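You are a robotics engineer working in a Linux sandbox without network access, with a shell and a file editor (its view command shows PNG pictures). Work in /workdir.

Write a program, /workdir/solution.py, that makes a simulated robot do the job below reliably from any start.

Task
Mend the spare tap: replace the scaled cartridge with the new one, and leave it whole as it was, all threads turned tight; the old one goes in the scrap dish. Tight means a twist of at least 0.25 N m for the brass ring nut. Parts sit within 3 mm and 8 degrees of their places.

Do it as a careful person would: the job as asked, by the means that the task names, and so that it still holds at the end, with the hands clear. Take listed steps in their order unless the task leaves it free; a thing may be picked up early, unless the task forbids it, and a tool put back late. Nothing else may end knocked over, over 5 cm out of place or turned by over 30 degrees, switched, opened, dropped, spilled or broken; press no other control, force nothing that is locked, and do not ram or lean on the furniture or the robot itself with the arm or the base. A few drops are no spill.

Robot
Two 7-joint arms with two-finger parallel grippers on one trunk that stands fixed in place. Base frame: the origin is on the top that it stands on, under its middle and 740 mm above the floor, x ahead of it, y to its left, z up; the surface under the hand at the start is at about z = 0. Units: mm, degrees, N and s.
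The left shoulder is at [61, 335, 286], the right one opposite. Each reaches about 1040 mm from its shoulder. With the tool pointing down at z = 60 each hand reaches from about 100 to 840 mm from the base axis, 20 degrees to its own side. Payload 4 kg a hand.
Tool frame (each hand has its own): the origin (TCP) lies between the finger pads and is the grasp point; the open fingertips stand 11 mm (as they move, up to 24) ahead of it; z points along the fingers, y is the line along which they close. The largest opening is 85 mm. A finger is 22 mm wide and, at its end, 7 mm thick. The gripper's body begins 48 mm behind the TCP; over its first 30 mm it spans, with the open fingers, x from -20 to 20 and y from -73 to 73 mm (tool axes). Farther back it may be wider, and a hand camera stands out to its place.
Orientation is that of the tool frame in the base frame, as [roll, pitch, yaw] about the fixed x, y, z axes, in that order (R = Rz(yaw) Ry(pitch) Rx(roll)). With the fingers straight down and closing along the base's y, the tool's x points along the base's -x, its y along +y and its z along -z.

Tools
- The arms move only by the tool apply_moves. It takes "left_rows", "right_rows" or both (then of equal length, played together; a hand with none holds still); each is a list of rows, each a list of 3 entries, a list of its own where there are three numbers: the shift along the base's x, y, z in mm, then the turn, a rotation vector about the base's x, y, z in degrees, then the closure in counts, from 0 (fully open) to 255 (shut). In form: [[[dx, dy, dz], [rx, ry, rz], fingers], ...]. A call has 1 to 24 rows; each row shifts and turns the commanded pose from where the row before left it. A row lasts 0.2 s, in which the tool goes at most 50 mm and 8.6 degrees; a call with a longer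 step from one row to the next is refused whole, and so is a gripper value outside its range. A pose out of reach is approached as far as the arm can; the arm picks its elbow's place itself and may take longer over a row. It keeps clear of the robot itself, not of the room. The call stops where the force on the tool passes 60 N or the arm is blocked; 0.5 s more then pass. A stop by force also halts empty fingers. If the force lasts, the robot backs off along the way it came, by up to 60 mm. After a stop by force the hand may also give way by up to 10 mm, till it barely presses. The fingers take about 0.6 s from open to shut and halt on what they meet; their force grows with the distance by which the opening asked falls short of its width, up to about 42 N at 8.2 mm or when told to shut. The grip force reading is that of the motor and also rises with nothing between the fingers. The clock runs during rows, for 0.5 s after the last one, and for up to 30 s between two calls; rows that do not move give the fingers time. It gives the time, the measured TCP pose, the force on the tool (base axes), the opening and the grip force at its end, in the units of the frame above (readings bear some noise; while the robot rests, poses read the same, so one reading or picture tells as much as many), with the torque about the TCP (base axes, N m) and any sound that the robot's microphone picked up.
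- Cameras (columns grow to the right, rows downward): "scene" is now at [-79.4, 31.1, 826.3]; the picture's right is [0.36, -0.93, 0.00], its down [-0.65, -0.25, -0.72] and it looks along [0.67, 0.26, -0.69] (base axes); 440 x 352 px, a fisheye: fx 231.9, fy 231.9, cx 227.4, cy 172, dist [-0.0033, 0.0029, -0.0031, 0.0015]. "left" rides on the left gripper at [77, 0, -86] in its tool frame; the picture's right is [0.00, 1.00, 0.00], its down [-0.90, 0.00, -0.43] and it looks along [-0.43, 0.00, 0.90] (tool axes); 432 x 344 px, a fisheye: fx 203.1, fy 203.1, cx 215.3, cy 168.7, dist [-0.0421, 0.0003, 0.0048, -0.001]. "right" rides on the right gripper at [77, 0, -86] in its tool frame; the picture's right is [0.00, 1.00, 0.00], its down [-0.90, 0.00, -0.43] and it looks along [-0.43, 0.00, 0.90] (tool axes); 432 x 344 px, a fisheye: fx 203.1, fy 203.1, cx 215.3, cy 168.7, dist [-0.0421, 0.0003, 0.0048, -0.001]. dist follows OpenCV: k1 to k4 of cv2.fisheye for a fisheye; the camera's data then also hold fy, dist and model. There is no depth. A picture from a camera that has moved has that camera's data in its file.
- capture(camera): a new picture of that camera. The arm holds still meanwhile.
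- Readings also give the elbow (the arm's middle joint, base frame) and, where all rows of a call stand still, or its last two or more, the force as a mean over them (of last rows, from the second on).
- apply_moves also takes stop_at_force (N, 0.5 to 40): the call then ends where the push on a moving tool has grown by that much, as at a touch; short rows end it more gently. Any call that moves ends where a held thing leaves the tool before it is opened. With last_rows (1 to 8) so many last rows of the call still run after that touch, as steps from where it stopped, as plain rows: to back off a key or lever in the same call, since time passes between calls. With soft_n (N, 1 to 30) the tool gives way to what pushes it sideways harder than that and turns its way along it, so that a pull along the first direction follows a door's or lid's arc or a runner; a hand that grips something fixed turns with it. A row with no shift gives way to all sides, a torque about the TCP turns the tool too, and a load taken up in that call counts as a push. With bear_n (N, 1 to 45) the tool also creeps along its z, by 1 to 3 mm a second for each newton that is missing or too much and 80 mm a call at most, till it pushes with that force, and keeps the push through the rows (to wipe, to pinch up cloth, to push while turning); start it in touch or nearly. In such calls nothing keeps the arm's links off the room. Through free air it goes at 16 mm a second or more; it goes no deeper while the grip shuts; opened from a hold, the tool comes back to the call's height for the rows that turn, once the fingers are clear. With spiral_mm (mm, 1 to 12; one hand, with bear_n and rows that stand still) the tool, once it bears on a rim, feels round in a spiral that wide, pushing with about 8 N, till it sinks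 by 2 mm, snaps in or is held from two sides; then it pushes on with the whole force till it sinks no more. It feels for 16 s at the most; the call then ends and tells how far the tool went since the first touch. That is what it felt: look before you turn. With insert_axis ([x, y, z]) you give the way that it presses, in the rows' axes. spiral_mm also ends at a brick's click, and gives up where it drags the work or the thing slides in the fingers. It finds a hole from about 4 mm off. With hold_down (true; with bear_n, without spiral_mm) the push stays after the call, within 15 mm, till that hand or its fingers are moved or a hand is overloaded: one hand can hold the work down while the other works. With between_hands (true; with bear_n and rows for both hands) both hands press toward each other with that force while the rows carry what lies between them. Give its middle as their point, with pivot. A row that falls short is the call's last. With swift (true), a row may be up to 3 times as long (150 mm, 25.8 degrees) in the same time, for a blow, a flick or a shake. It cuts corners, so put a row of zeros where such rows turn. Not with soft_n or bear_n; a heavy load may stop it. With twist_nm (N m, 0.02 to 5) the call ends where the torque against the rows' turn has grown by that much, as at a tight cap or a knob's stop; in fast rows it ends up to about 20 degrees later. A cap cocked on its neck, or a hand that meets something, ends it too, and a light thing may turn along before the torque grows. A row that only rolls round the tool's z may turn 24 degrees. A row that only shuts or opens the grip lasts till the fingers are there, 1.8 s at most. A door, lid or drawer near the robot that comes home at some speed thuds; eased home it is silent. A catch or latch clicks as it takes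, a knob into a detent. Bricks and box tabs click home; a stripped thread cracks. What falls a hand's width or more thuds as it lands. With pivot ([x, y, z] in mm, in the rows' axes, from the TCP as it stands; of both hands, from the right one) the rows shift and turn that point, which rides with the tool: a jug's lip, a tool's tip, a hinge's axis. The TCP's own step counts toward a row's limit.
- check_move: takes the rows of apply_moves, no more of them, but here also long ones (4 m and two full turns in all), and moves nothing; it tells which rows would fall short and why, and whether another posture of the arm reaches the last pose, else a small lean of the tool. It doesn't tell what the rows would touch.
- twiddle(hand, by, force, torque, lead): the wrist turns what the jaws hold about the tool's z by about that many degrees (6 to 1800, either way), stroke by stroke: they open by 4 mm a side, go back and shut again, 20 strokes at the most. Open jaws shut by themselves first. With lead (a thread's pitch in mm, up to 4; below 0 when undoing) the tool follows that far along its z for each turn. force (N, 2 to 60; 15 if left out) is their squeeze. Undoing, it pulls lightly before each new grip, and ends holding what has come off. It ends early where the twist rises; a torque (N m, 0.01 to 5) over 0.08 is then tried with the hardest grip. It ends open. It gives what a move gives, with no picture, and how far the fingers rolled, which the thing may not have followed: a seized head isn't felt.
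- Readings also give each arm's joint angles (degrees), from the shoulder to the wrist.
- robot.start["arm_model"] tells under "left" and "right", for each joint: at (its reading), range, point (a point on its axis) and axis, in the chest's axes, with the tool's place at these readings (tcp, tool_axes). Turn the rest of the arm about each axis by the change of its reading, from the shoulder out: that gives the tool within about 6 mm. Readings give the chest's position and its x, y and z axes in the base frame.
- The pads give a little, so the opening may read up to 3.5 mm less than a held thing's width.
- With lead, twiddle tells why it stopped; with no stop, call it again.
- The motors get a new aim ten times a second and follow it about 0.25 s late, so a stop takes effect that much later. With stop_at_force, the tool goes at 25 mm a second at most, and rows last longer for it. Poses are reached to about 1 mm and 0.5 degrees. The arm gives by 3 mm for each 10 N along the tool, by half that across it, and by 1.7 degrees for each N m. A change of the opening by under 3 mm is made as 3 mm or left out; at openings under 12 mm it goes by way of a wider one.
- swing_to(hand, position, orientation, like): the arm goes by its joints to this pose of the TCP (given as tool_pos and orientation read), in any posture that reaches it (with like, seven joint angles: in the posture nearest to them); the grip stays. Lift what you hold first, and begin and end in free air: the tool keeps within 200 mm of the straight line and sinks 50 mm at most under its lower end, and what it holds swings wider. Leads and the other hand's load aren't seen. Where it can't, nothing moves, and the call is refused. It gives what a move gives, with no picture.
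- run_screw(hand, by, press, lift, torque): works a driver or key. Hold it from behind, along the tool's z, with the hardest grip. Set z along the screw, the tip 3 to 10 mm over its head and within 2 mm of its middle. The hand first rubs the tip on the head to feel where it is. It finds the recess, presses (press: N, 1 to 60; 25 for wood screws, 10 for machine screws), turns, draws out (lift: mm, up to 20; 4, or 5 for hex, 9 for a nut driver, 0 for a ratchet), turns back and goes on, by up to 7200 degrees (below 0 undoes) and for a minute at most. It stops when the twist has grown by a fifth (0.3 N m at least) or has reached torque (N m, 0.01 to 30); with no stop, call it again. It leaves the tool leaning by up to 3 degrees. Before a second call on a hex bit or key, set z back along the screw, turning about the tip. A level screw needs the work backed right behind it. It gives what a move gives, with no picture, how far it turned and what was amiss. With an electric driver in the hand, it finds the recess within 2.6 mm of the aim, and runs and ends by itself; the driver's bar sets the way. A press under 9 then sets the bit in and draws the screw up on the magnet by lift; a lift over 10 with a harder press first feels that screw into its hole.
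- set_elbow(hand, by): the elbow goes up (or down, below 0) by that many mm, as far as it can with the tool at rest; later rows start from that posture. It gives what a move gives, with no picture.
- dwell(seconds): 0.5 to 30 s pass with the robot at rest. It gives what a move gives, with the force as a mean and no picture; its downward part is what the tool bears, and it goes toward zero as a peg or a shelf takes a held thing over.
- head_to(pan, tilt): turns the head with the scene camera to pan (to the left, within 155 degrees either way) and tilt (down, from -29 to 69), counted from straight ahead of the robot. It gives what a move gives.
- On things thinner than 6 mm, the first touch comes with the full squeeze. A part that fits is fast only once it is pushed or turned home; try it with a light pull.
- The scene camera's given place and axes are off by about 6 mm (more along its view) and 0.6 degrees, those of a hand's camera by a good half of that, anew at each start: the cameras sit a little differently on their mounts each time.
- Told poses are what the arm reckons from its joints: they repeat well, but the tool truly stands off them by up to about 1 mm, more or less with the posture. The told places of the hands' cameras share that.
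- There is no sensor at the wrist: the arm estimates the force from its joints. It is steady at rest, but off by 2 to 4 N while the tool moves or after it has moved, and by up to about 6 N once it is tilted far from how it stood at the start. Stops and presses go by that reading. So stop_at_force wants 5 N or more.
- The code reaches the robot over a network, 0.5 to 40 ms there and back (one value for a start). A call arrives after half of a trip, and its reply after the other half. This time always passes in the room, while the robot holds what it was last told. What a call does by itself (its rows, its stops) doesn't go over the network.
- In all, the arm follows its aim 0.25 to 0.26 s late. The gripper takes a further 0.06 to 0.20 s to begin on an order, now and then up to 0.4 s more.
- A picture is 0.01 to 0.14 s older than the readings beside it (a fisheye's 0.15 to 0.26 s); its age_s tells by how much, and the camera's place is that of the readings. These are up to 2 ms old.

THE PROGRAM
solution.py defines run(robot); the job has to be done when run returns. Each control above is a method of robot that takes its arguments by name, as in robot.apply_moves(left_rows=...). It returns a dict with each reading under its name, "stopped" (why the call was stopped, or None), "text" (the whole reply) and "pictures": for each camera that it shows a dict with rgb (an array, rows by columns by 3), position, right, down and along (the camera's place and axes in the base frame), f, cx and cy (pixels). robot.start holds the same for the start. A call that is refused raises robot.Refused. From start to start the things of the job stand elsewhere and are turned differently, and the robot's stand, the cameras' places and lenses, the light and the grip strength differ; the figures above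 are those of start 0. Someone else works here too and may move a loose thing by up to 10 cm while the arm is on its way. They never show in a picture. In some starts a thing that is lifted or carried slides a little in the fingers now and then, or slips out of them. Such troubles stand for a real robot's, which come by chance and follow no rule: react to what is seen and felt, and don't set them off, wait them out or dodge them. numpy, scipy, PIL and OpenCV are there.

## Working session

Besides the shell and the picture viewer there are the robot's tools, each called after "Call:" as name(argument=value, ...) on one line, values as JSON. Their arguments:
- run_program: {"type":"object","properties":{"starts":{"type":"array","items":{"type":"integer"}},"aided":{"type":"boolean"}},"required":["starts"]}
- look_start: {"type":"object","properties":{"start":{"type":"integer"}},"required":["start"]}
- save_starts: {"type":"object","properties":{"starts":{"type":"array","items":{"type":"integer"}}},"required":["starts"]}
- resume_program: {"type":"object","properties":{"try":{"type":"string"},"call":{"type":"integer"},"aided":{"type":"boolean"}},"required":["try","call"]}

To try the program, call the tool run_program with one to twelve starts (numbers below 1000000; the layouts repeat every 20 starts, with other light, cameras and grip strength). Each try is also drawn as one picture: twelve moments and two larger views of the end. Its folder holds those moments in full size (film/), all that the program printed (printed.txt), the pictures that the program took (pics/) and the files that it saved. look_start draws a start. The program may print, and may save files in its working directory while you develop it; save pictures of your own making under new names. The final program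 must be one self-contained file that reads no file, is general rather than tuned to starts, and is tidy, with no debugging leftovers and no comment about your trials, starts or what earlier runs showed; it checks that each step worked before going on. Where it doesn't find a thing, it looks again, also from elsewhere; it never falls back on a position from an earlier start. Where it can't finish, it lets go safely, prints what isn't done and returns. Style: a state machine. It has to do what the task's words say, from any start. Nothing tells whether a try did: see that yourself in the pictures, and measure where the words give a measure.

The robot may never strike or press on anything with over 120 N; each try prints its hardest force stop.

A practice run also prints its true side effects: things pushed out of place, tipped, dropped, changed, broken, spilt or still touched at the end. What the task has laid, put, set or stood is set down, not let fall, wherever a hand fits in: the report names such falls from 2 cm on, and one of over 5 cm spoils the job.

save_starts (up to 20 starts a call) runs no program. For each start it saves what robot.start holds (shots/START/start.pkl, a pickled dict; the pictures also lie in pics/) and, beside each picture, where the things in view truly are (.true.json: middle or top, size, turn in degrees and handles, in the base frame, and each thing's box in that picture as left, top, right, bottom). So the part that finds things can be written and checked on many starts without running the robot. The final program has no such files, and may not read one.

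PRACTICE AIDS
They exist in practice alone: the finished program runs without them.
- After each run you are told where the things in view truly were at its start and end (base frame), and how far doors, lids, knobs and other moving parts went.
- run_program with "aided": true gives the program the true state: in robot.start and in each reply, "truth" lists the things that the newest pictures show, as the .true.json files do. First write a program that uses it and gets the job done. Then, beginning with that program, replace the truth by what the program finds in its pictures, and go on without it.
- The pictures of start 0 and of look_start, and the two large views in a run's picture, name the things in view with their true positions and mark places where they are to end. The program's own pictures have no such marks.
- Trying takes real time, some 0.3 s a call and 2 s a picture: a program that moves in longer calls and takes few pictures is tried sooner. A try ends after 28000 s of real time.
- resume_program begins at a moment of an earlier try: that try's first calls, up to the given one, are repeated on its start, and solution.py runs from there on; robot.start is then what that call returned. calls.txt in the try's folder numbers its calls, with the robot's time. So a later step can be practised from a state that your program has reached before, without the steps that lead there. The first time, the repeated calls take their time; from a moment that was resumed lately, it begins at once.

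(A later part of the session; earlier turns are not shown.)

```bash
cd /workdir && ls && ls src dev && wc -l src/*.py dev/tail.py && cat dev/build.sh && cat dev/tail.py && cat dev/f.sh
```

```text
dev
pics
runs
shots
solution.py
src
start0
dev:
base.py
build.sh
crops.py
data.py
e1.py
e10.py
e11.py
e12.py
e13.py
e14.py
e2.py
e3.py
e4.py
e5.py
e6.py
e7.py
e8.py
e9.py
ed.py
f.sh
geo.py
lib.py
mont.py
plot.py
res.pkl
src_020
t1.py
t10.py
t11.py
t12.py
t13.py
t14.py
t15.py
t16.py
t17.py
t2.py
t3.py
t4.py
t5.py
t6.py
t7.py
t8.py
t9.py
tail.py
v.py
x1.py
x2.py
x3.py

src:
a_head.py
b_view.py
c_tap.py
d_parts.py
e_room.py
f_hand.py
g_job.py
   56 src/a_head.py
  158 src/b_view.py
  119 src/c_tap.py
  249 src/d_parts.py
  150 src/e_room.py
  146 src/f_hand.py
  567 src/g_job.py
   73 dev/tail.py
 1518 total
#!/bin/bash
# build.sh final | dev [extra]
cd /workdir
if [ "$1" = final ]; then cat src/[a-g]_*.py > solution.py
else (cat src/[a-g]_*.py; echo "DEV_EXTRA=${2:-0}"; cat dev/tail.py; [ -n "$3" ] && cat dev/$3) > solution.py; fi
python3 -c "import ast;ast.parse(open('solution.py').read())" && wc -l solution.py


# ======== DEV
import pickle as _pk, time as _tm
SLIPS=4; SLIP_P=dict(handle=.35,dome=.35,ring=.4,scaled=.9,new=.5)
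_S=dict(state='',truth={},job=None,t0=_tm.time(),n=0)
def _log(*a):
    with open('log.txt','a') as f: print(*a,file=f)
def _name(part,T):
    key={HANDLE:'handle',DOME:'dome',NUT:'nut',OLD:'scaled',NEW:'new cart'}[part]
    return next((T[k] for k in T if key in k and 'goal' not in k and 'centre' in T[k]),None)
class _Robot:
    def __init__(s,r): s.r=r; s.start=r.start; s.Refused=r.Refused
    def __getattr__(s,k): return getattr(s.r,k)
    def check_move(s,**k):
        r=s.r.check_move(**k); _S['n']+=1
        if 'short' in r['text']: _log(_S['n'],'  CHECK',r['text'][:200])
        return r
    def apply_moves(s,**k):
        j=_S['job']
        if DEV_EXTRA and j.hand.loaded and 'right_rows' in k and len(k)==1 and _S.get('load')!=id(j.held):
            _S['load']=id(j.held); _S['keep']=j.held; _S['at']=None
            rng=_S.setdefault('rng',np.random.default_rng(int(abs(s.start['right_tool_pos'][0]*1000+s.start['pictures']['right']['rgb'].sum()))+DEV_EXTRA))
            c=_S.setdefault('slips',Counter())
            if c[j.stage()]<1 and sum(c.values())<SLIPS and rng.random()<SLIP_P[j.part.name.split()[0]]: _S['at']=int(rng.choice([1,2,3,5,7,9,12])); c[j.stage()]+=1
        if DEV_EXTRA and j.hand.loaded and _S.get('at') is not None and 'right_rows' in k and len(k)==1:
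            rows=k['right_rows']; n=_S['at']; _S['at']-=len(rows)
            if n<=len(rows):
                _S['at']=None; z=[[0,0,0],[0,0,0]]
                s.r.apply_moves(right_rows=rows[:max(n,1)]+[z+[int(3*(85.1-j.hand.opening-5))]]*3); _S['n']+=1; _log('>>> INJECTED SLIP')
                s.r.apply_moves(right_rows=[z+[int(3*(85.1-j.hand.opening-5))]]); k=dict(right_rows=[z+[255]])
        r=s.r.apply_moves(**k); _S['n']+=1
        h='right' if 'right_rows' in k else 'left'
        rows=k[h+'_rows']; d=np.sum([x[0] for x in rows],0); a=np.sum([x[1] for x in rows],0)
        ex=[l for l in r['text'].split('\n') if not l.startswith(('clock','left_','right_','chest','head')) and 'joints allow' not in l and 'as much as' not in l]
        _log(f"{_S['n']} {r['clock']:.0f} {'L ' if h=='left' else ''}{_S['state']} d{np.round(d,1).tolist()} a{a[2]:.0f} g{rows[0][2]}",{x:y for x,y in k.items() if x!=h+'_rows'} or '','p',r[h+'_tool_pos'],'F',r[h+'_contact_force'],'Tz',r[h+'_ft_torque'][2],'w',r[h+'_grip_width'],'j7',r[h+'_joint angles'][6],'STOP' if r['stopped'] else '',ex or '')
        return r
    def capture(s,camera):
        r=s.r.capture(camera=camera); _S['n']+=1; j=_S['job']; h=j.hand
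        T={x['name']:x for x in r.get('truth') or []}; _S['truth']=T
        pz=lambda p:(p.ground,p.yaw,p.roll) if isinstance(p,Pose) else p
        m=dict(pic=r['pictures'][camera],truth=r.get('truth'),hand=(h.place,h.axes,h.opening) if camera=='right' else None,mount=h.mount,state=_S['state'],part=j.part and j.part.name,load=h.loaded and j.part.name,tap=j.tap and (j.tap.place,j.tap.yaw),n=_S['n'],where={k.name:pz(v) for k,v in j.where.items()},dish=j.dish and (j.dish.place,j.dish.yaw),bare=j.table and np.packbits(j.table.bare),height=j.table and j.table.height.astype(np.uint16) if 'search' in _S['state'] else None)
        _pk.dump(m,open(f"v{_S['n']:03d}_{_S['state'].replace(':','_')}.pkl",'wb'))
        t=j.part and _name(j.part,T)
        if t and not h.loaded: _log('   TRUE',j.part.name,t['centre'],'yaw',t['yaw'],'tilt',t['tilt'])
        if h.loaded and t:
            c=np.array(t['centre'])-(34.5*heading(t['yaw']) if j.part is HANDLE else 0)
            _log('   INHAND',j.part.name,'rel',np.round((c-h.place)@h.axes-[0,0,j.part.hold-j.part.height/2],1).tolist(),'tilt',t['tilt'],'yaw',round(wrap(t['yaw']-h.phi)),'z',h.place[2])
        return r
_fp=find_poses
def find_poses(view,part,*a,**k):
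    t0=_tm.process_time(); P=_fp(view,part,*a,**k)
    _log('   FOUND',part.name,[(np.round(p.ground,1).tolist(),round(wrap(p.yaw)),p.roll,round(p.score,2)) for p in P[:3]],f'{_tm.process_time()-t0:.1f}s'); return P
for _k in 'clear_view survey calibrate choose search take_off pick_off park scrap fetch stand_up hand_over take_back offer screw press finish recover give_up'.split():
    def _wrap(f,k):
        def g(self,*a):
            _S['state']=k+':'+(self.part.name.split()[0] if self.part else ''); return f(self,*a)
        g.__name__=k; return g
    if hasattr(Job,_k): setattr(Job,_k,_wrap(getattr(Job,_k),_k))
_tm0=Job.tap_moved
def _tm1(self):
    d=_tm0(self); T=_S['truth'].get('spare mixer tap')
    _log('   TAP moved',round(d,2),np.round(self.tap.place[:2],1).tolist(),T and np.round((self.tap.place-np.array(T['centre'])+35*heading(T['yaw']))[:2],1).tolist()); return d
Job.tap_moved=_tm1
_print=print
def print(*a,**k):
    _print(*a,**k)
    if 'file' not in k: _log('>>>',*a)
def run(robot):
    _pk.dump({k:v for k,v in robot.start.items()},open('start.pkl','wb'))
    j=Job(_Robot(robot)); _S['job']=j
    try: j.run()
    finally: print('real',round(_tm.time()-_S['t0']),'calls',_S['n'])
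sed "s/{'stop_at_force': \([0-9.]*\)}/sf\1/; s/, /,/g; s/ j7 [-0-9.]*//; s/stopped in row.*the torque grew.*/TWIST/; s/d\[0.0,0.0,0.0\] //; s/ a-\?0 / /" | cut -c1-${1:-170}
```

```bash
cd /workdir && cat src/g_job.py
```

```text
# ---------------------------------------------------------------- the job

FITTED, PERCHED, HELD, SCRAPPED, LOST = "in the tap", "loose on the tap", "in the hand", "in the dish", "not found"
TAKE_DOWN, REBUILD = [HANDLE, DOME, NUT, OLD], [NEW, NUT, DOME, HANDLE]
LEFT_REST = np.array([280.0, 540.0, 400.0])
HANDOVER, LEFTWARD = np.array([390.0, -140.0, 350.0]), heading(90)
LOOKOUTS = [((250, 0, 350), 170), ((330, 190, 330), 170), ((330, -230, 350), 120), ((330, 0, 330), 10)]
SURE, LIKELY = 0.55, 0.33    # scores of a sighting
QUARTER_TURN = (35.0, -55.0)    # tilts that turn what points at the camera's side upward
NECK_CLEARED = 128.5    # the TCP's height at which shut fingertips pass over the tap's neck
TIGHT = 0.3    # N m
MOST_TROUBLES, MOST_STEPS = 10, 200


class Job:
    """The state machine.  Each state is a method that returns the next one."""

    def __init__(self, robot):
        self.robot = robot
        self.hand, self.helper = Hand(robot, "right"), Hand(robot, "left")
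        self.where = {HANDLE: FITTED, DOME: FITTED, NUT: FITTED, OLD: FITTED, NEW: LOST}    # or a Pose on the table
        self.part = None
        self.held, self.facing, self.held_tilt = None, 180.0, 0.0
        self.table, self.tap, self.dish = None, None, None
        self.views, self.surveyed = [], {}
        self.mistaken = []    # poses that a nearer look did not bear out
        self.helper_roll = None    # while the left hand is out
        self.troubles = Counter()

    def run(self):
        state = self.clear_view
        for _ in range(MOST_STEPS):
            try:
                state = state()
            except (Trouble, self.robot.Refused) as trouble:
                print(f"{state.__name__} ({self.part.name if self.part else 'table'}): {trouble}")
                self.troubles[self.stage()] += 1
                if self.troubles[self.stage()] > MOST_TROUBLES:
                    break
                state = self.recover
            if state is None:
                return
        self.give_up()

    def stage(self):
        return self.part, self.where[OLD] is SCRAPPED

    def due(self):
        """The part to be moved next, or None when all are where they belong."""
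        if self.where[OLD] is not SCRAPPED:
            return next((part for part in TAKE_DOWN if self.where[part] is FITTED), OLD)
        return next((part for part in REBUILD if self.where[part] is not FITTED), None)

    # ------------------------------------------------------------ states

    def clear_view(self):
        """Note what the start shows, and take the left arm out of the way."""
        start = self.robot.start
        self.views = [View(start["pictures"]["scene"])]
        self.views += [View(start["pictures"][side], hand_state(start, side)) for side in ("left", "right")]
        self.helper.go(LEFT_REST, -90.0)
        return self.survey

    def survey(self):
        """Look over the table, and find the tap and the dish."""
        for lookout in LOOKOUTS:
            self.look_out(lookout)
            self.surveyed[lookout] = self.hand.look()
        views = list(self.surveyed.values())
        self.tap, self.dish = find_tap(views), find_dish(views)
        if not (self.tap and self.dish):
            raise Trouble("the tap and the dish are not both to be seen")
        return self.calibrate

    def calibrate(self):
        """Look at the tap from several sides, to learn how the camera sits on the hand."""
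        views, middle = [], self.tap.plate_middle()
        for z, side in ((330, 90), (330, -30), (TRAVEL, -80), (TRAVEL, 10), (TRAVEL, 100)):
            self.hand.travel(at(middle, z), outward(middle) + side)
            views.append(self.hand.look())
            rough = find_tap(views) or self.tap
            rough = max((rough, rough.reversed()), key=lambda tap: dot_contrast(views, tap))
            middle = rough.place
        tap, mount = fit_tap(views, rough, np.zeros(6))
        if tap is None or any(fit is not None and apart(fit.place, tap.place) > 1.5
                              for fit, _ in (fit_tap([view], tap) for view in views)):
            raise Trouble("the views of the tap do not agree")
        self.tap, self.hand.mount = tap, mount
        for view in self.surveyed.values():
            view.remount(mount)
        self.table = Table([*self.views, *self.surveyed.values(), *views[:2]])
        return self.choose

    def choose(self):
        """Pick the next step from where the parts are."""
        for self.part, where in self.where.items():
            if where is LOST or where is PERCHED:
                return self.search if where is LOST else self.pick_off
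        self.part = self.due()
        if self.part is None:
            return self.finish
        return self.take_off if self.where[self.part] is FITTED else self.fetch

    def search(self):
        """Look over the table for a part whose place is not known."""
        hand, part = self.hand, self.part
        handled = self.held is not None and self.held.part is part
        hunch = handled * (SURE if apart(hand.place, self.tap.place) < 40 else LIKELY + 0.02)
        seen = [self.doubted(Pose(part, self.tap.place, score=hunch))]
        hand.open(85)
        for lookout in sorted(LOOKOUTS, key=lambda lookout: apart(lookout[0], hand.place)):
            self.look_out(lookout)
            view = hand.look()
            seen += self.sightings(view, (self.table.height < 60) & (part is NEW or changed(view, self.surveyed[lookout])))
            best = max(seen, key=lambda pose: pose.score)
            if best.score > SURE:
                break
        if best.score < LIKELY:
            raise Trouble("it is not to be seen")
        self.where[part] = PERCHED if best is seen[0] else best
        return self.fetch if handled and best is not seen[0] else self.choose

    def take_off(self):
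        """Lift the uppermost part off the tap."""
        hand, part = self.hand, self.part
        hand.open(part.width + 24)
        self.over_tap(part.seat + part.height + 32, self.tap.yaw + 180)
        if hand.lower(part.seat + part.hold, 5.0, 7.0):
            raise Trouble("the fingers cannot get round it")
        if self.tap_moved() > 4:
            raise Trouble("the tap has moved")
        hand.go(at(self.tap.place, part.seat + part.hold))
        if not hand.grip(part.width):
            raise Trouble("the fingers did not close on it")
        self.where[part] = PERCHED
        if part is NUT:
            self.unscrew(0.0)
        return self.draw_off()

    def pick_off(self):
        """Take a part that is loose on the tap, however it sits there."""
        hand, part = self.hand, self.part
        hand.open(85)
        self.over_tap(TRAVEL - 10, self.tap.yaw + 180)
        phi, low = hand.phi, max(part.seat + part.hold, NECK_CLEARED)
        quarter = 90.0 if phi < outward(self.tap.place) else -90.0
        for z, side in ((low, 0), (low, quarter), (low + 12, 0), (low + 24, quarter)):
            hand.go(at(self.tap.place, TRAVEL - 10), phi + side)
            if not hand.lower(z, 5.0, 7.0) and hand.grip(part.width, 15):
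                break
            hand.open(85)
        else:
            self.lose(Pose(part, self.tap.place), "it is not on the tap")
        if part is not HANDLE:
            hand.open(85)
            hand.roll(quarter - 2 * side, 15.0)
            if not hand.grip(part.width, 15):
                raise Trouble("the fingers did not close on it")
        if part is NUT and not self.follows_pull():
            self.unscrew(THREAD_LENGTH)
        return self.draw_off()

    def draw_off(self):
        if self.hand.nudge(16, 3.0, stop_at_force=22):
            raise Trouble("it does not come off")
        self.lift(Pose(self.part, at(self.tap.place, self.part.seat), self.tap.yaw))
        return self.scrap if self.part is OLD else self.park

    def park(self):
        """Set the held part down on a free place of the table."""
        self.put_down()
        self.hand.rise()
        return self.choose

    def scrap(self):
        """Set the old cartridge down in the dish."""
        hand = self.hand
        for z in (TRAVEL, TRAVEL, 125, 125):
            spot, phi, tilt = self.dish_spot()
            if z == TRAVEL:
                hand.travel(at(spot, z), phi, tilt)
            else:
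                hand.go(at(spot, z), unwound(phi, spot), tilt)
            was, self.dish = self.dish, find_dish([hand.look()]) or self.seek(lambda view: find_dish([view]), "dish")
            if z < TRAVEL and apart(was.place, self.dish.place) < 10:
                break
        else:
            raise Trouble("the dish does not stay in its place")
        self.set_down(spot + self.held.hold * UP)
        hand.rise()
        if not holds_something(hand.look(), self.dish):
            raise Trouble("it is not in the dish")
        self.where[OLD] = SCRAPPED
        return self.choose

    def fetch(self):
        """Take a loose part up from the table."""
        hand, part = self.hand, self.part
        for _ in range(5):
            planned = self.where[part]
            phi, tilt, second = self.plan_grip(planned)
            hand.open(open_for(planned))
            hand.travel(at(planned.ground, TRAVEL), phi, tilt)
            for z, trust in ((planned.top + 45, 0.12), (None, 0.03)):
                pose = self.locate(planned, trust)
                if not pose.matches(planned):
                    break
                if part is HANDLE or pose.lying:
                    phi += wrap(pose.yaw - planned.yaw)
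                planned, grip = pose, pose.grip(phi, tilt)
                hand.go(at(grip, z or hand.place[2]), unwound(phi, grip))
            else:
                if not hand.lower(grip[2], 5.0, 7.0) and not self.has_moved(pose):
                    return self.take_up(pose, second)
            hand.rise()
        self.lose(planned, "the fingers cannot get round it")

    def take_up(self, pose, second):
        hand, part = self.hand, self.part
        gripped = hand.grip(pose.thickness, 35 if part is OLD else 2.2)
        if gripped and second:
            hand.open(part.width + 16)
            hand.roll(second, 15.0)
            gripped = hand.grip(part.width)
        if not gripped:
            self.lose(pose, "the fingers did not close on it")
        self.lift(pose)
        if part is OLD:
            return self.scrap
        if pose.roll and part is not HANDLE:
            return self.stand_up
        if pose.roll and second is not None:
            return self.hand_over
        return self.offer if second is not None and part is self.due() else self.park

    def stand_up(self):
        """Turn a round part a quarter toward upright: take it leaning one way, to set it down leaning the other."""
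        hand, part = self.hand, self.part
        away = self.held.lying and self.held.axes[:, 2] @ heading(self.held.yaw - self.facing) < 0
        first, last = QUARTER_TURN[::-1] if away else QUARTER_TURN
        pose = self.put_down(0.0, first)
        hand.go(pose.grip(hand.phi, first), tilt=first)
        if not hand.grip(part.width):
            raise Trouble("the fingers did not close on it")
        self.lift(Pose(part, pose.ground, hand.phi + 90, pose.roll - 90), last)
        return self.park

    def hand_over(self):
        """Let the left hand take the handle by its lever and roll it upright."""
        hand, helper, pose = self.hand, self.helper, self.held
        hand.travel(HANDOVER, -90.0, -np.degrees(np.arcsin(pose.axes[2, 0])))
        middle = hand.place + hand.axes[:, 2] * (pose.grip(0, 0) - pose.middle)[2]
        lever = middle + turn("z", 90) @ turn("x", pose.roll) @ LEVER_GRIP
        helper.open(55)
        self.helper_roll = 0.0
        helper.go(lever + 70 * LEFTWARD, -90.0, -90.0)
        self.roll_helper(pose.roll)
        helper.slide(-70 * LEFTWARD)
        if not helper.grip(LEVER_WIDTH):
            raise Trouble("the left hand misses the lever")
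        hand.open(78)
        hand.go(hand.place + 60 * UP, tilt=0.0)
        self.roll_helper(0.0)
        return self.take_back

    def take_back(self):
        """Take the upright handle from the left hand."""
        hand, helper = self.hand, self.helper
        helper.rest(1)
        if helper.opening < 4:
            raise Dropped("it slipped out of the left hand")
        grip = helper.place - turn("z", 90) @ LEVER_GRIP + (HANDLE.hold - HANDLE.length / 2) * UP
        hand.open(78)
        hand.go(grip + 60 * UP, -90.0, 0.0)
        if hand.lower(grip[2], 5.0, 7.0) or not hand.grip(HANDLE.width):
            raise Trouble("the fingers cannot take it back")
        self.lift(Pose(HANDLE, np.zeros(3), 90.0))
        self.dismiss_helper()
        return self.park

    def offer(self):
        """Lower the held part onto the tap until it rests there."""
        hand, part = self.hand, self.part
        over = (104 if part is NEW else 146) + part.hold + 12
        self.over_tap(over, self.tap.yaw - self.facing if part is HANDLE else self.tap.yaw + 180)
        hand.go(at(self.tap.place, hand.place[2] - 6))
        hand.lower(part.seat + part.hold - 4)
        if hand.place[2] - part.hold > part.entered:
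            hand.rest(4, bear_n=8, spiral_mm=6)
        if hand.place[2] - part.hold > part.entered:
            raise Trouble("it does not go on")
        hand.open(part.width + 14)
        self.where[part] = PERCHED
        return self.screw if part is NUT else self.press

    def screw(self):
        """Run the nut down its thread and tighten it."""
        hand = self.hand
        turned, seated = 0.0, False
        for _ in range(14):
            self.regrip_nut(max(THREAD_LENGTH - THREAD_PITCH * turned / 360, 0), 90)
            before = hand.phi
            if seated:
                twists = []
                for _ in range(7):
                    hand.roll(-6, 2.0)
                    twists.append(hand.twist)
                if np.mean(twists[1:]) > TIGHT:
                    hand.open(NUT.width + 14)
                    return self.press
            hand.nudge(-1.5)
            stopped = hand.roll(outward(self.tap.place) - 90 - hand.phi, twist_nm=0.4)
            turned += before - hand.phi
            seated = stopped or THREAD_PITCH * turned / 360 > THREAD_LENGTH
        raise Trouble("it does not get tight")

    def press(self):
        """Feel with the fingertips that the part is home, and push it there if it snaps on."""
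        hand, part = self.hand, self.part
        home = part.crown + fingertip(part.span)
        hand.go(at(hand.place, home + 14), unwound(self.tap.yaw + 180, hand.place) if part is NUT else None)
        hand.open(part.span)
        self.tap_moved()
        hand.go(at(self.tap.place, home + 10))
        hand.lower(home - 6)
        if part in (DOME, HANDLE):
            hand.rest(12, bear_n=32)
        error = hand.place[2] - home
        if abs(error) > 3:
            raise Trouble("it is not home")
        self.where[part] = FITTED
        hand.nudge(14)
        hand.rise()
        return self.choose

    def finish(self):
        """Take the hand clear."""
        self.hand.open(85)
        self.hand.travel(at(self.tap.place, 330), self.tap.yaw + 180)
        print("The tap is mended.")

    def recover(self):
        """Get the hands clear after a trouble, and go on from where the parts are."""
        hand = self.hand
        if not hand.loaded and self.helper.closure == 255 and self.helper.opening > 4:
            return self.take_back
        self.dismiss_helper()
        if hand.loaded:
            hand.rise()
            return self.park
        if self.where.get(self.part) is HELD:
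            self.where[self.part] = LOST
        hand.open(min(hand.opening + 16, 85))
        hand.rise()
        return self.choose if self.table else self.survey

    def give_up(self):
        """Rest whatever is held, let go of it, and tell what is left to do."""
        for hand in (self.hand, self.helper):
            with suppress(Trouble, self.robot.Refused):
                if hand.closure == 255 and hand.opening > 4:
                    hand.lower(10, 5.0)
                hand.open(85)
                hand.rise()
        for part, where in self.where.items():
            if where is not (SCRAPPED if part is OLD else FITTED):
                print(f"Not done: the {part.name} is {where if isinstance(where, str) else 'on the table'}.")

    # ------------------------------------------------------------ looking

    def room(self):
        """The table with everything on it but the part that is being worked on."""
        poses = [pose for part, pose in self.where.items() if isinstance(pose, Pose) and part is not self.part]
        return Room(self.table, self.tap, self.dish, poses)

    def look_out(self, lookout):
        self.hand.travel(np.array(lookout[0], float), lookout[1])

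    def seek(self, find, name):
        """Look over the table from several places."""
        for lookout in LOOKOUTS:
            self.look_out(lookout)
            found = find(self.hand.look())
            if found:
                return found
        raise Trouble(f"the {name} is not to be seen")

    def sightings(self, view, within, clear=None):
        """The poses that a view bears out for the part on these cells of TABLE."""
        hidden = self.room().hidden_from(view.place, clear)
        return [self.doubted(pose) for pose in find_poses(view, self.part, hidden, within, self.table.floor)]

    def doubted(self, pose):
        misses = sum(wrong.part is pose.part and apart(wrong.ground, pose.ground) < 20 for wrong in self.mistaken)
        return replace(pose, score=pose.score - 0.1 * misses)

    def lose(self, pose, reason):
        self.where[self.part] = LOST
        self.mistaken.append(pose)
        raise Trouble(reason)

    def likeliest(self, expected, trust):
        """The best sighting near a pose, which is itself favoured by trust, or None."""
        def worth(pose):
            return pose.score + trust * (pose.roll == expected.roll and apart(pose.ground, expected.ground) < 12)

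        poses = self.sightings(self.hand.look(), TABLE.disc(expected.ground, 130), expected.ground)
        return max((pose for pose in poses if worth(pose) > LIKELY + 0.05), key=worth, default=None)

    def locate(self, expected, trust):
        """Find the part near where it is expected, with a second look from aside if need be."""
        hand = self.hand
        pose = self.likeliest(expected, trust)
        if not pose:
            hand.go(hand.place + 30 * UP - 40 * heading(hand.phi))
            pose = self.likeliest(expected, trust) or self.lose(expected, "it is not where it was")
        if pose.lying and expected.lying and self.part in (DOME, NUT):    # their two ends look much alike
            pose.yaw = expected.yaw + wrap(2 * (pose.yaw - expected.yaw)) / 2
        self.where[self.part] = pose
        return pose

    def has_moved(self, pose):
        """Whether the part that should be between the fingers is plainly seen to be elsewhere."""
        seen = self.likeliest(pose, 0.3)
        if seen and seen.score > SURE and (apart(seen.ground, pose.ground) > 12 or self.part is HANDLE and not seen.matches(pose)):
            self.where[self.part] = seen
        return self.where[self.part] is not pose

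    def tap_moved(self):
        """Look at the tap again.  Tells how far it is from where it was thought to be."""
        def find(view):
            rough = find_tap([view], self.tap.yaw)
            return rough and fit_tap([view], rough)[0]

        view = self.hand.look()
        was, self.tap = self.tap, fit_tap([view], self.tap)[0] or find(view) or self.seek(find, "tap")
        return apart(was.place, self.tap.place) + abs(wrap(was.yaw - self.tap.yaw)) / 2

    # ------------------------------------------------------------ handling

    def over_tap(self, z, phi):
        facing = phi - self.tap.yaw
        for _ in range(4):
            self.hand.travel(at(self.tap.place, TRAVEL), self.tap.yaw + facing)
            if self.tap_moved() < 5:
                self.hand.go(at(self.tap.place, z))
                if self.tap_moved() < 2:
                    return
        raise Trouble("the tap does not stay in its place")

    def lift(self, pose, tilt=None):
        """Carry up a part that is to be set down in this pose, with the tool's tilt as it is or as given."""
        hand = self.hand
        hand.loaded, self.where[self.part] = True, HELD
        self.held, self.facing, self.held_tilt = pose, pose.yaw - hand.phi, hand.tilt if tilt is None else tilt
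        hand.rise()

    def roll_helper(self, roll):
        self.helper.roll(roll - self.helper_roll, 10.0)
        self.helper_roll = roll

    def dismiss_helper(self):
        if self.helper_roll is not None:
            self.helper.open(55)
            self.helper.slide(70 * LEFTWARD)
            self.roll_helper(0.0)
            self.helper.go(LEFT_REST, -90.0, 0.0)
            self.helper_roll = None

    def regrip_nut(self, lift, side):
        hand = self.hand
        hand.open(NUT.width + 13)
        hand.roll(outward(self.tap.place) + side - hand.phi, 15.0)
        hand.go(at(self.tap.place, NUT.seat + NUT.hold + lift))
        if not hand.grip(NUT.width):
            raise Trouble("the fingers did not close on it")

    def follows_pull(self):
        hand = self.hand
        z = hand.place[2]
        if not hand.nudge(9, 3.0, stop_at_force=13) and hand.place[2] > z + 6:
            return True
        hand.nudge(z - hand.place[2] - 2)
        return False

    def unscrew(self, risen):
        """Half a turn at a time, drawing the nut up as it goes, until it follows a pull."""
        for _ in range(14):
            self.regrip_nut(min(risen, THREAD_LENGTH), -90)
            self.hand.nudge(1.5)
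            self.hand.roll(180, 12.0)
            risen += THREAD_PITCH / 2
            if risen >= THREAD_LENGTH and self.follows_pull():
                return
        raise Trouble("it does not come free")

    def put_down(self, *tilts):
        """Set the held part down where the hand also has room at these other tilts."""
        hand, tilts = self.hand, (self.held_tilt, *tilts)
        for spot, phi in self.room().free_spots(self.held, self.facing, tilts, self.tap.place)[:30]:
            above, phi = at(spot, TRAVEL), unwound(phi, spot)
            pose = Pose(self.part, spot, phi + self.facing, self.held.roll)
            if hand.reaches((above, phi, tilts[0]), *[(pose.grip(phi, tilt), phi, tilt) for tilt in tilts]):
                break
        else:
            raise Trouble("there is no free place for it")
        grip = pose.grip(phi, tilts[0])
        hand.travel(at(grip, TRAVEL), phi, tilts[0])
        try:
            self.set_down(grip)
        except Trouble:
            self.table.bare &= ~TABLE.disc(spot, 20)
            raise
        self.where[self.part] = pose
        return pose

    def set_down(self, place):
        """Lower the held part until it rests, with the TCP near this place, and let go."""
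        hand = self.hand
        hand.go(place + 40 * UP, step=25.0)
        if not hand.lower(place[2] - 25) or hand.place[2] > place[2] + 32:
            raise Trouble("it finds no footing")
        hand.open(hand.opening + 16)

    def dish_spot(self):
        """A place in the dish, and the phi and tilt that reach it with the cartridge least tipped."""
        phi = outward(self.dish.place)
        for tip in (0, 8, -8, 16, -16, 24, -24, 32, -32):
            for shift in (0, 15):
                spot, tilt = self.dish.place + shift * heading(phi), self.held_tilt + tip
                if in_reach(spot + self.held.hold * UP, phi, tilt) and in_reach(at(spot, TRAVEL), phi, tilt):
                    return spot, phi, tilt
        raise Trouble("the dish is out of reach")

    def plan_grip(self, pose):
        """The phi and tilt of a grip, and the roll to a second one that centres the part.

        That roll is None for a makeshift grip, after which the part is to be set down again.
        """
        room, grip = self.room(), pose.grip(0, 0)

        def worth(phi, tilt):
            gap = room.hand_gap(pose.grip(phi, tilt), phi, tilt, open_for(pose))
            return float(gap) - 0.02 * abs(wrap(phi - outward(grip))) - 0.3 * abs(tilt)

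        if pose.part is HANDLE:
            phis = pose.yaw + np.add.outer([0, 180], [0] if pose.lying else [0, 20, -20, 40, -40]).ravel()
            direct = [(worth(pose.yaw + 180, 0), pose.yaw + 180, 0.0, 0.0)]
        elif pose.lying:
            phis, direct = pose.yaw + np.array([-90, 90]), []
        else:
            phis = outward(grip) + np.arange(-135.0, 136.0, 15.0)
            direct = [(min(worth(phi, 0), worth(phi + 90, 0), worth(phi + 45, 0) + 5), phi, 0.0, 90.0) for phi in phis[:-6] if pose.part is not OLD]
        makeshift = [(worth(phi, tilt), phi, tilt, None) for phi in phis for tilt in np.arange(-40.0, 31.0, 10.0)]
        choices = [choice for choice in sorted(direct, key=itemgetter(0), reverse=True) if choice[0] > 3][:4]
        choices += [choice for choice in sorted(makeshift, key=itemgetter(0), reverse=True) if choice[0] > -50][:20]
        skipped = min(self.troubles[self.stage()] // 2, len(choices) // 2)
        for _, phi, tilt, second in choices[skipped:] + choices[:skipped]:
            phi = unwound(phi, grip)
            if self.hand.reaches((at(grip, TRAVEL), phi, tilt), (grip, phi, tilt), (grip, phi + (second or 0), tilt)):
                return phi, tilt, second
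        self.lose(pose, "it is out of reach")


def run(robot):
    Job(robot).run()
```

```bash
cd /workdir && cat src/a_head.py src/b_view.py src/c_tap.py
```

```text
"""Replace the cartridge of a mixer tap and put the tap together again.

The right hand does the work and looks with its own camera.  Lengths are in mm,
angles in degrees, and places in the base frame unless it says otherwise.
"""
import re
from collections import Counter
from contextlib import suppress
from dataclasses import dataclass, replace
from functools import cached_property
from operator import itemgetter

import cv2
import numpy as np
from scipy.optimize import least_squares
from scipy.spatial.transform import Rotation

UP = np.array([0.0, 0.0, 1.0])


class Trouble(Exception):
    """A step did not work out."""


def wrap(angle):
    return (angle + 180.0) % 360.0 - 180.0


def heading(angle):
    return np.array([np.cos(np.radians(angle)), np.sin(np.radians(angle)), 0.0])


def bearing(vector):
    return float(np.degrees(np.arctan2(vector[1], vector[0])))


def turn(axis, angle):
    return Rotation.from_euler(axis, angle, degrees=True).as_matrix()


def tool_axes(phi, tilt=0.0):
    """The tool pointing down with its camera toward phi, and its wrist leaning that way by tilt."""
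    return turn("z", phi + 180) @ turn("y", -tilt) @ np.diag([-1.0, 1.0, -1.0])


def at(place, z):
    return np.array([place[0], place[1], z], float)


def apart(a, b):
    return float(np.hypot(a[0] - b[0], a[1] - b[1]))


def ramp(value, zero, one):
    return np.clip((value - zero) / (one - zero), 0.0, 1.0)


# ---------------------------------------------------------------- pictures

WOOD = (0.26, 0.36)    # the table's log R/G and log G/B, which set the white balance


class View:
    """A fisheye picture with its camera's pose and its colour classes."""

    def __init__(self, picture, hand=None, mount=np.zeros(6)):
        self.rgb = picture["rgb"].astype(np.float32)
        self.focal = np.array([picture["f"], picture.get("fy", picture["f"])])
        self.middle = np.array([picture["cx"], picture["cy"]])
        self.dist = np.array(picture["dist"], float)
        self.told_place = np.array(picture["position"], float)
        u, _, vt = np.linalg.svd([picture["right"], picture["down"], picture["along"]])
        self.told_axes = u @ vt
        self.hand = hand
        self.remount(mount)

        smooth = cv2.GaussianBlur(self.rgb, (0, 0), 0.7)
        red, green, blue = np.moveaxis(np.log(smooth + 6.0), 2, 0)
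        ruddy, sallow, light = red - green, green - blue, smooth.mean(axis=2)
        woody = (np.abs(ruddy - WOOD[0]) < 0.18) & (np.abs(sallow - WOOD[1]) < 0.18) & (np.abs(light - 115) < 70)
        if woody.sum() > 3000:
            ruddy, sallow = (hue - np.median(hue[woody]) + usual for hue, usual in zip((ruddy, sallow), WOOD))
        self.ruddy, self.sallow, self.light = ruddy.astype(np.float32), sallow.astype(np.float32), light
        ruddy, sallow = self.ruddy, self.sallow
        self.shade = np.log(light + 15.0)
        self.wood = ramp(ruddy, 0.06, 0.13) * ramp(ruddy, 0.56, 0.48) * ramp(sallow, 0.15, 0.22) * ramp(sallow, 0.62, 0.54)
        self.teal = ramp(ruddy, 0.05, -0.01) * ramp(sallow, -0.24, -0.16) * ramp(sallow, 0.14, 0.08) * ramp(light, 230, 200)
        self.red = ramp(ruddy - sallow, 0.2, 0.4)
        self.blue = ramp(sallow, 0.06, -0.12) * ramp(ruddy + sallow, 0.05, -0.2)
        self.brass = np.maximum(ramp(sallow, 0.46, 0.58), ramp(smooth[..., 1], 232, 246))
        self.grey = ramp(ruddy + sallow, 0.46, 0.3) * np.maximum(ramp(ruddy, -0.07, -0.01), ramp(light, 170, 200))
        self.grey += (0.5 - self.grey) * ramp(light, 45, 25)

    @cached_property
    def mottled(self):
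        """Brown like the wood, but with a pattern that has no grain."""
        dy, dx = np.gradient(cv2.GaussianBlur(self.shade, (0, 0), 0.6) - cv2.GaussianBlur(self.shade, (0, 0), 2.0))
        brown = cv2.erode(self.wood, np.ones((3, 3)))
        xx, xy, yy = (cv2.GaussianBlur(brown * product, (0, 0), 2.5) for product in (dx * dx, dx * dy, dy * dy))
        least = np.sqrt(np.maximum((xx + yy) / 2 - np.hypot((xx - yy) / 2, xy), 0))
        usual = np.median(least[brown > 0.9]) if brown.max() > 0.9 else 1.0
        return (self.wood * ramp(least, 1.8 * usual, 3.5 * usual)).astype(np.float32)

    def remount(self, mount):
        """Correct the told pose by a shift and a turn in the camera's own axes."""
        self.place = self.told_place + mount[:3] @ self.told_axes
        self.axes = cv2.Rodrigues(np.radians(mount[3:6]))[0] @ self.told_axes

    def project(self, points):
        ray = (points - self.place) @ self.axes.T
        side = np.hypot(ray[..., 0], ray[..., 1]) + 1e-9
        angle = np.arctan2(side, ray[..., 2])
        bent = angle * np.polyval(np.append(self.dist[::-1], 1.0), angle ** 2)
        return ray[..., :2] * (bent / side)[..., None] * self.focal + self.middle

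    @staticmethod
    def pick(layer, pixels):
        flat = pixels.reshape(-1, 2).astype(np.float32)
        padded = np.pad(flat, ((0, -len(flat) % 256), (0, 0))).reshape(-1, 256, 2)
        values = cv2.remap(layer, padded, None, cv2.INTER_LINEAR)
        return values.reshape(-1, *layer.shape[2:])[:len(flat)].reshape(pixels.shape[:-1] + layer.shape[2:])

    def read(self, layer, points):
        return self.pick(layer, self.project(points))

    def shows(self, points):
        """Which points lie in the picture and are not behind the gripper."""
        pixels = self.project(points)
        seen = (np.hypot(*np.moveaxis((pixels - self.middle) / self.focal, -1, 0)) < 1.02)
        seen &= (pixels > 4).all(-1) & (pixels < np.array(self.rgb.shape[1::-1]) - 5).all(-1)
        if self.hand is None:
            return seen
        tcp, axes, opening = self.hand
        eye = (self.place - tcp) @ axes
        ray = (points - self.place) @ axes
        for x in (-20.0, -12.0, 0.0, 12.0, 20.0):
            share = (x - eye[0]) / np.minimum(ray[..., 0], -1e-6)
            side = np.abs(eye[1] + share * ray[..., 1]) - opening / 2
            ahead = eye[2] + share * ray[..., 2]
            tip = fingertip(opening) + 3.0
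            finger = (abs(x) < 15) & (ahead < tip) & (side > -2) & (side < 13 + 0.55 * (tip - ahead))
            links = (ahead < tip - 42) & (side > 0.6 * (ahead - tip + 42)) & (side < 45)
            palm = (ahead < -46) & (side < 45)
            seen &= ~((finger | links | palm) & (share < 1.0))
        return seen


def fingertip(opening):
    """How far the fingertips stand ahead of the TCP."""
    return float(np.interp(opening, [0, 35, 50, 62, 74, 85], [24, 23.6, 21.5, 19, 15.5, 11]))


class Grid:
    """Square cells on a level plane."""

    def __init__(self, low, high, cell):
        self.low, self.cell = np.array(low[:2], float), cell
        x, y = (np.arange(low[i], high[i], cell) for i in (0, 1))
        self.xy = np.stack(np.meshgrid(x, y, indexing="ij"), -1)

    def points(self, z):
        return np.dstack([self.xy, np.full(self.xy.shape[:2], float(z))])

    def index(self, points):
        index = np.rint((points[..., :2] - self.low) / self.cell).astype(int)
        index = np.clip(index, 0, np.array(self.xy.shape[:2]) - 1)
        return index[..., 0], index[..., 1]

    def box(self, middle, yaw, size):
        return (np.abs((self.xy - middle[:2]) @ turn("z", yaw)[:2, :2]) <= np.array(size) / 2).all(axis=2)

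    def disc(self, middle, radius):
        return np.linalg.norm(self.xy - middle[:2], axis=2) <= radius


TABLE = Grid((-40, -620), (720, 520), 4.0)


def rim_points(size, yaw, step, margin=0.0):
    """Points round a level rectangle about the origin, and their outward normals."""
    points, normals = [], []
    for quarter in range(4):
        out, along = heading(yaw + 90 * quarter), heading(yaw + 90 * quarter + 90)
        half = size[1 - quarter % 2] / 2 - margin
        for offset in np.linspace(-half, half, int(2 * half / step) + 1):
            points.append(out * size[quarter % 2] / 2 + along * offset)
            normals.append(out)
    return np.array(points), np.array(normals)


def find_rectangle(inside, outside, size, gap):
    """The middle, yaw and score of the rectangle on TABLE that best parts two classes."""
    reach = int((np.hypot(*size) / 2 + gap) / TABLE.cell) + 2
    best = (0.0, None, 0.0)
    for yaw in np.arange(0.0, 180.0, 4.0):
        points, normals = rim_points(size, yaw, 6.0, 8.0)
        shares = []
        for layer, side in ((inside, -gap), (outside, gap)):
            kernel = np.zeros((2 * reach + 1,) * 2, np.float32)
            index = np.rint((points + side * normals)[:, :2] / TABLE.cell).astype(int) + reach
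            np.add.at(kernel, tuple(index.T), 1.0 / len(points))
            shares.append(cv2.filter2D(layer.astype(np.float32), -1, kernel, borderType=cv2.BORDER_CONSTANT))
        score = cv2.GaussianBlur(shares[0] * shares[1], (0, 0), 1.0)
        cell = np.unravel_index(score.argmax(), score.shape)
        if score[cell] > best[0]:
            best = (float(score[cell]), at(TABLE.xy[cell], 0), yaw)
    return best


def table_layer(views, name, z):
    """The most that any of the views shows of a colour class on each cell of TABLE."""
    points = TABLE.points(z)
    return np.max([view.read(getattr(view, name), points) * view.shows(points) for view in views], axis=0)


# ---------------------------------------------------------------- the tap

PLATE_SIZE, PLATE_TOP, PLATE_OFFSET = (180.0, 140.0), 8.0, 30.0
DOTS_HEIGHT, DOTS_APART = 154.3, 8.0


@dataclass
class Tap:
    """The foot of the tap's axis and the direction of its spout."""
    place: np.ndarray
    yaw: float

    def plate_middle(self):
        return self.place + PLATE_OFFSET * heading(self.yaw)

    def reversed(self):
        """The other pose that has its plate in the same place."""
        return Tap(2 * self.plate_middle() - self.place, self.yaw + 180)

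    def outline(self, eye):
        """Points where the plate ends against the table for this eye, and their normals."""
        points, normals = rim_points(PLATE_SIZE, self.yaw, 5.0, 8.0)
        points = points + self.plate_middle()
        facing = ((eye - points) * normals).sum(axis=1) > 0
        return points + np.where(facing, 0.0, PLATE_TOP)[:, None] * UP, normals

    def hides(self, eye, points):
        """Which points the tap's body, spout or lever may cover."""
        hidden = np.zeros(points.shape[:-1], bool)
        along, across = heading(self.yaw), heading(self.yaw + 90)
        for z in np.arange(10.0, 175.0, 8.0):
            share = (z - eye[2]) / (points[..., 2] - eye[2])
            spot = eye + share[..., None] * (points - eye) - self.place
            u, v = spot @ along, spot @ across
            hidden |= np.hypot(u, v) < 31
            if 55 < z < 100 or z > 145:
                hidden |= (u > 0) & (u < (138 if z < 100 else 99)) & (np.abs(v) < 19)
        return hidden


def find_tap(views, like=0.0):
    """A rough pose of the tap, from its dark plate on the table, or None.

    Of the two ways that the spout may point, it is the one nearer to the yaw given.
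    """
    score, middle, yaw = find_rectangle(table_layer(views, "teal", PLATE_TOP), table_layer(views, "wood", 0), PLATE_SIZE, 8.0)
    yaw = like + wrap(2 * (yaw - like)) / 2
    return Tap(middle - PLATE_OFFSET * heading(yaw), yaw) if score > 0.25 else None


def dot_contrast(views, tap):
    """How plainly the handle's red and blue dots show over the axis of this pose."""
    spots = Grid(tap.place - 8, tap.place + 9, 1.0).points(DOTS_HEIGHT)
    aside = DOTS_APART / 2 * heading(tap.yaw + 90)
    return sum((view.read(view.ruddy, spots - aside) - view.read(view.ruddy, spots + aside)).max() for view in views)


def plate_edges(view, tap, reach):
    """Where the plate's outline is seen: the points' numbers, their pixels and normals."""
    points, normals = tap.outline(view.place)
    pixels = view.project(points)
    tangent = view.project(points + np.cross(UP, normals)) - pixels
    across = tangent[:, ::-1] * [1, -1] / np.linalg.norm(tangent, axis=1)[:, None]
    across *= np.sign(((view.project(points + normals) - pixels) * across).sum(axis=1))[:, None]
    steps = np.arange(-reach - 4, reach + 4.01, 0.25)
    lines = pixels[:, None] + steps[:, None] * across[:, None]
    teal, wood = view.pick(view.teal, lines), view.pick(view.wood, lines)
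    red = view.pick(view.rgb, lines) @ np.array([1.0, 0.0, -0.7], np.float32)
    slope = (red[:, 20:-12] - red[:, 12:-20]) * teal[:, :-32] * np.maximum(wood[:, 32:], 0.3)
    clear = np.ones(len(points), bool)
    for side in (-6.0, 6.0):
        clear &= view.shows(points + side * normals) & ~tap.hides(view.place, points + side * normals)
    numbers, found = [], []
    for i in np.flatnonzero(clear & (slope.max(axis=1) > 5)):
        stretch = red[i, slope[i].argmax():][2:31]
        low, high = stretch[:3].mean(), stretch[-3:].mean()
        if high - low > 12:
            bright = np.clip((stretch - low) / (high - low), -0.1, 1.1)
            offset = steps[slope[i].argmax() + 30] + 0.125 - 0.25 * bright.sum()
            numbers.append(i)
            found.append(pixels[i] + offset * across[i])
    return numbers, np.reshape(found, (-1, 2)), across[numbers]


def fit_tap(views, tap, mount=None):
    """Refine the tap's pose on the plate's edges, and the camera's mount if one is given.

    Returns the pose, or None if the edges do not bear it out, and the mount.
    """
    state = np.concatenate([tap.place[:2], [tap.yaw, 0.0], [] if mount is None else mount])

    def pose(values):
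        if mount is not None:
            for view in views:
                view.remount(values[4:])
        return Tap(at(values, 0), values[2])

    def misses(values, edges):
        guess = pose(values)
        return np.concatenate([
            ((view.project(guess.outline(view.place)[0][numbers]) - pixels) * across).sum(axis=1) + values[3]
            for view, (numbers, pixels, across) in zip(views, edges)])

    def cost(values, edges):
        prior = values[3:] / np.array([0.5, 3, 3, 3, 0.4, 0.4, 0.4])[:len(values) - 3]
        return np.concatenate([misses(values, edges), 0.5 * prior])

    for reach in (9, 4, 2):
        edges = [plate_edges(view, pose(state), reach) for view in views]
        if sum(len(numbers) for numbers, _, _ in edges) < 20:
            return None, mount
        state = least_squares(cost, state, args=(edges,), loss="cauchy", f_scale=reach / 5, max_nfev=20).x
    fitting = np.abs(misses(state, edges)) < 0.8
    normals = rim_points(PLATE_SIZE, 0, 5.0, 8.0)[1][np.concatenate([numbers for numbers, _, _ in edges]).astype(int)]
    if np.abs(normals[fitting, :2]).sum(axis=0).min() < 8 * len(views) or fitting.mean() < 0.7:
        return None, mount
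    return pose(state), (None if mount is None else state[4:])
```

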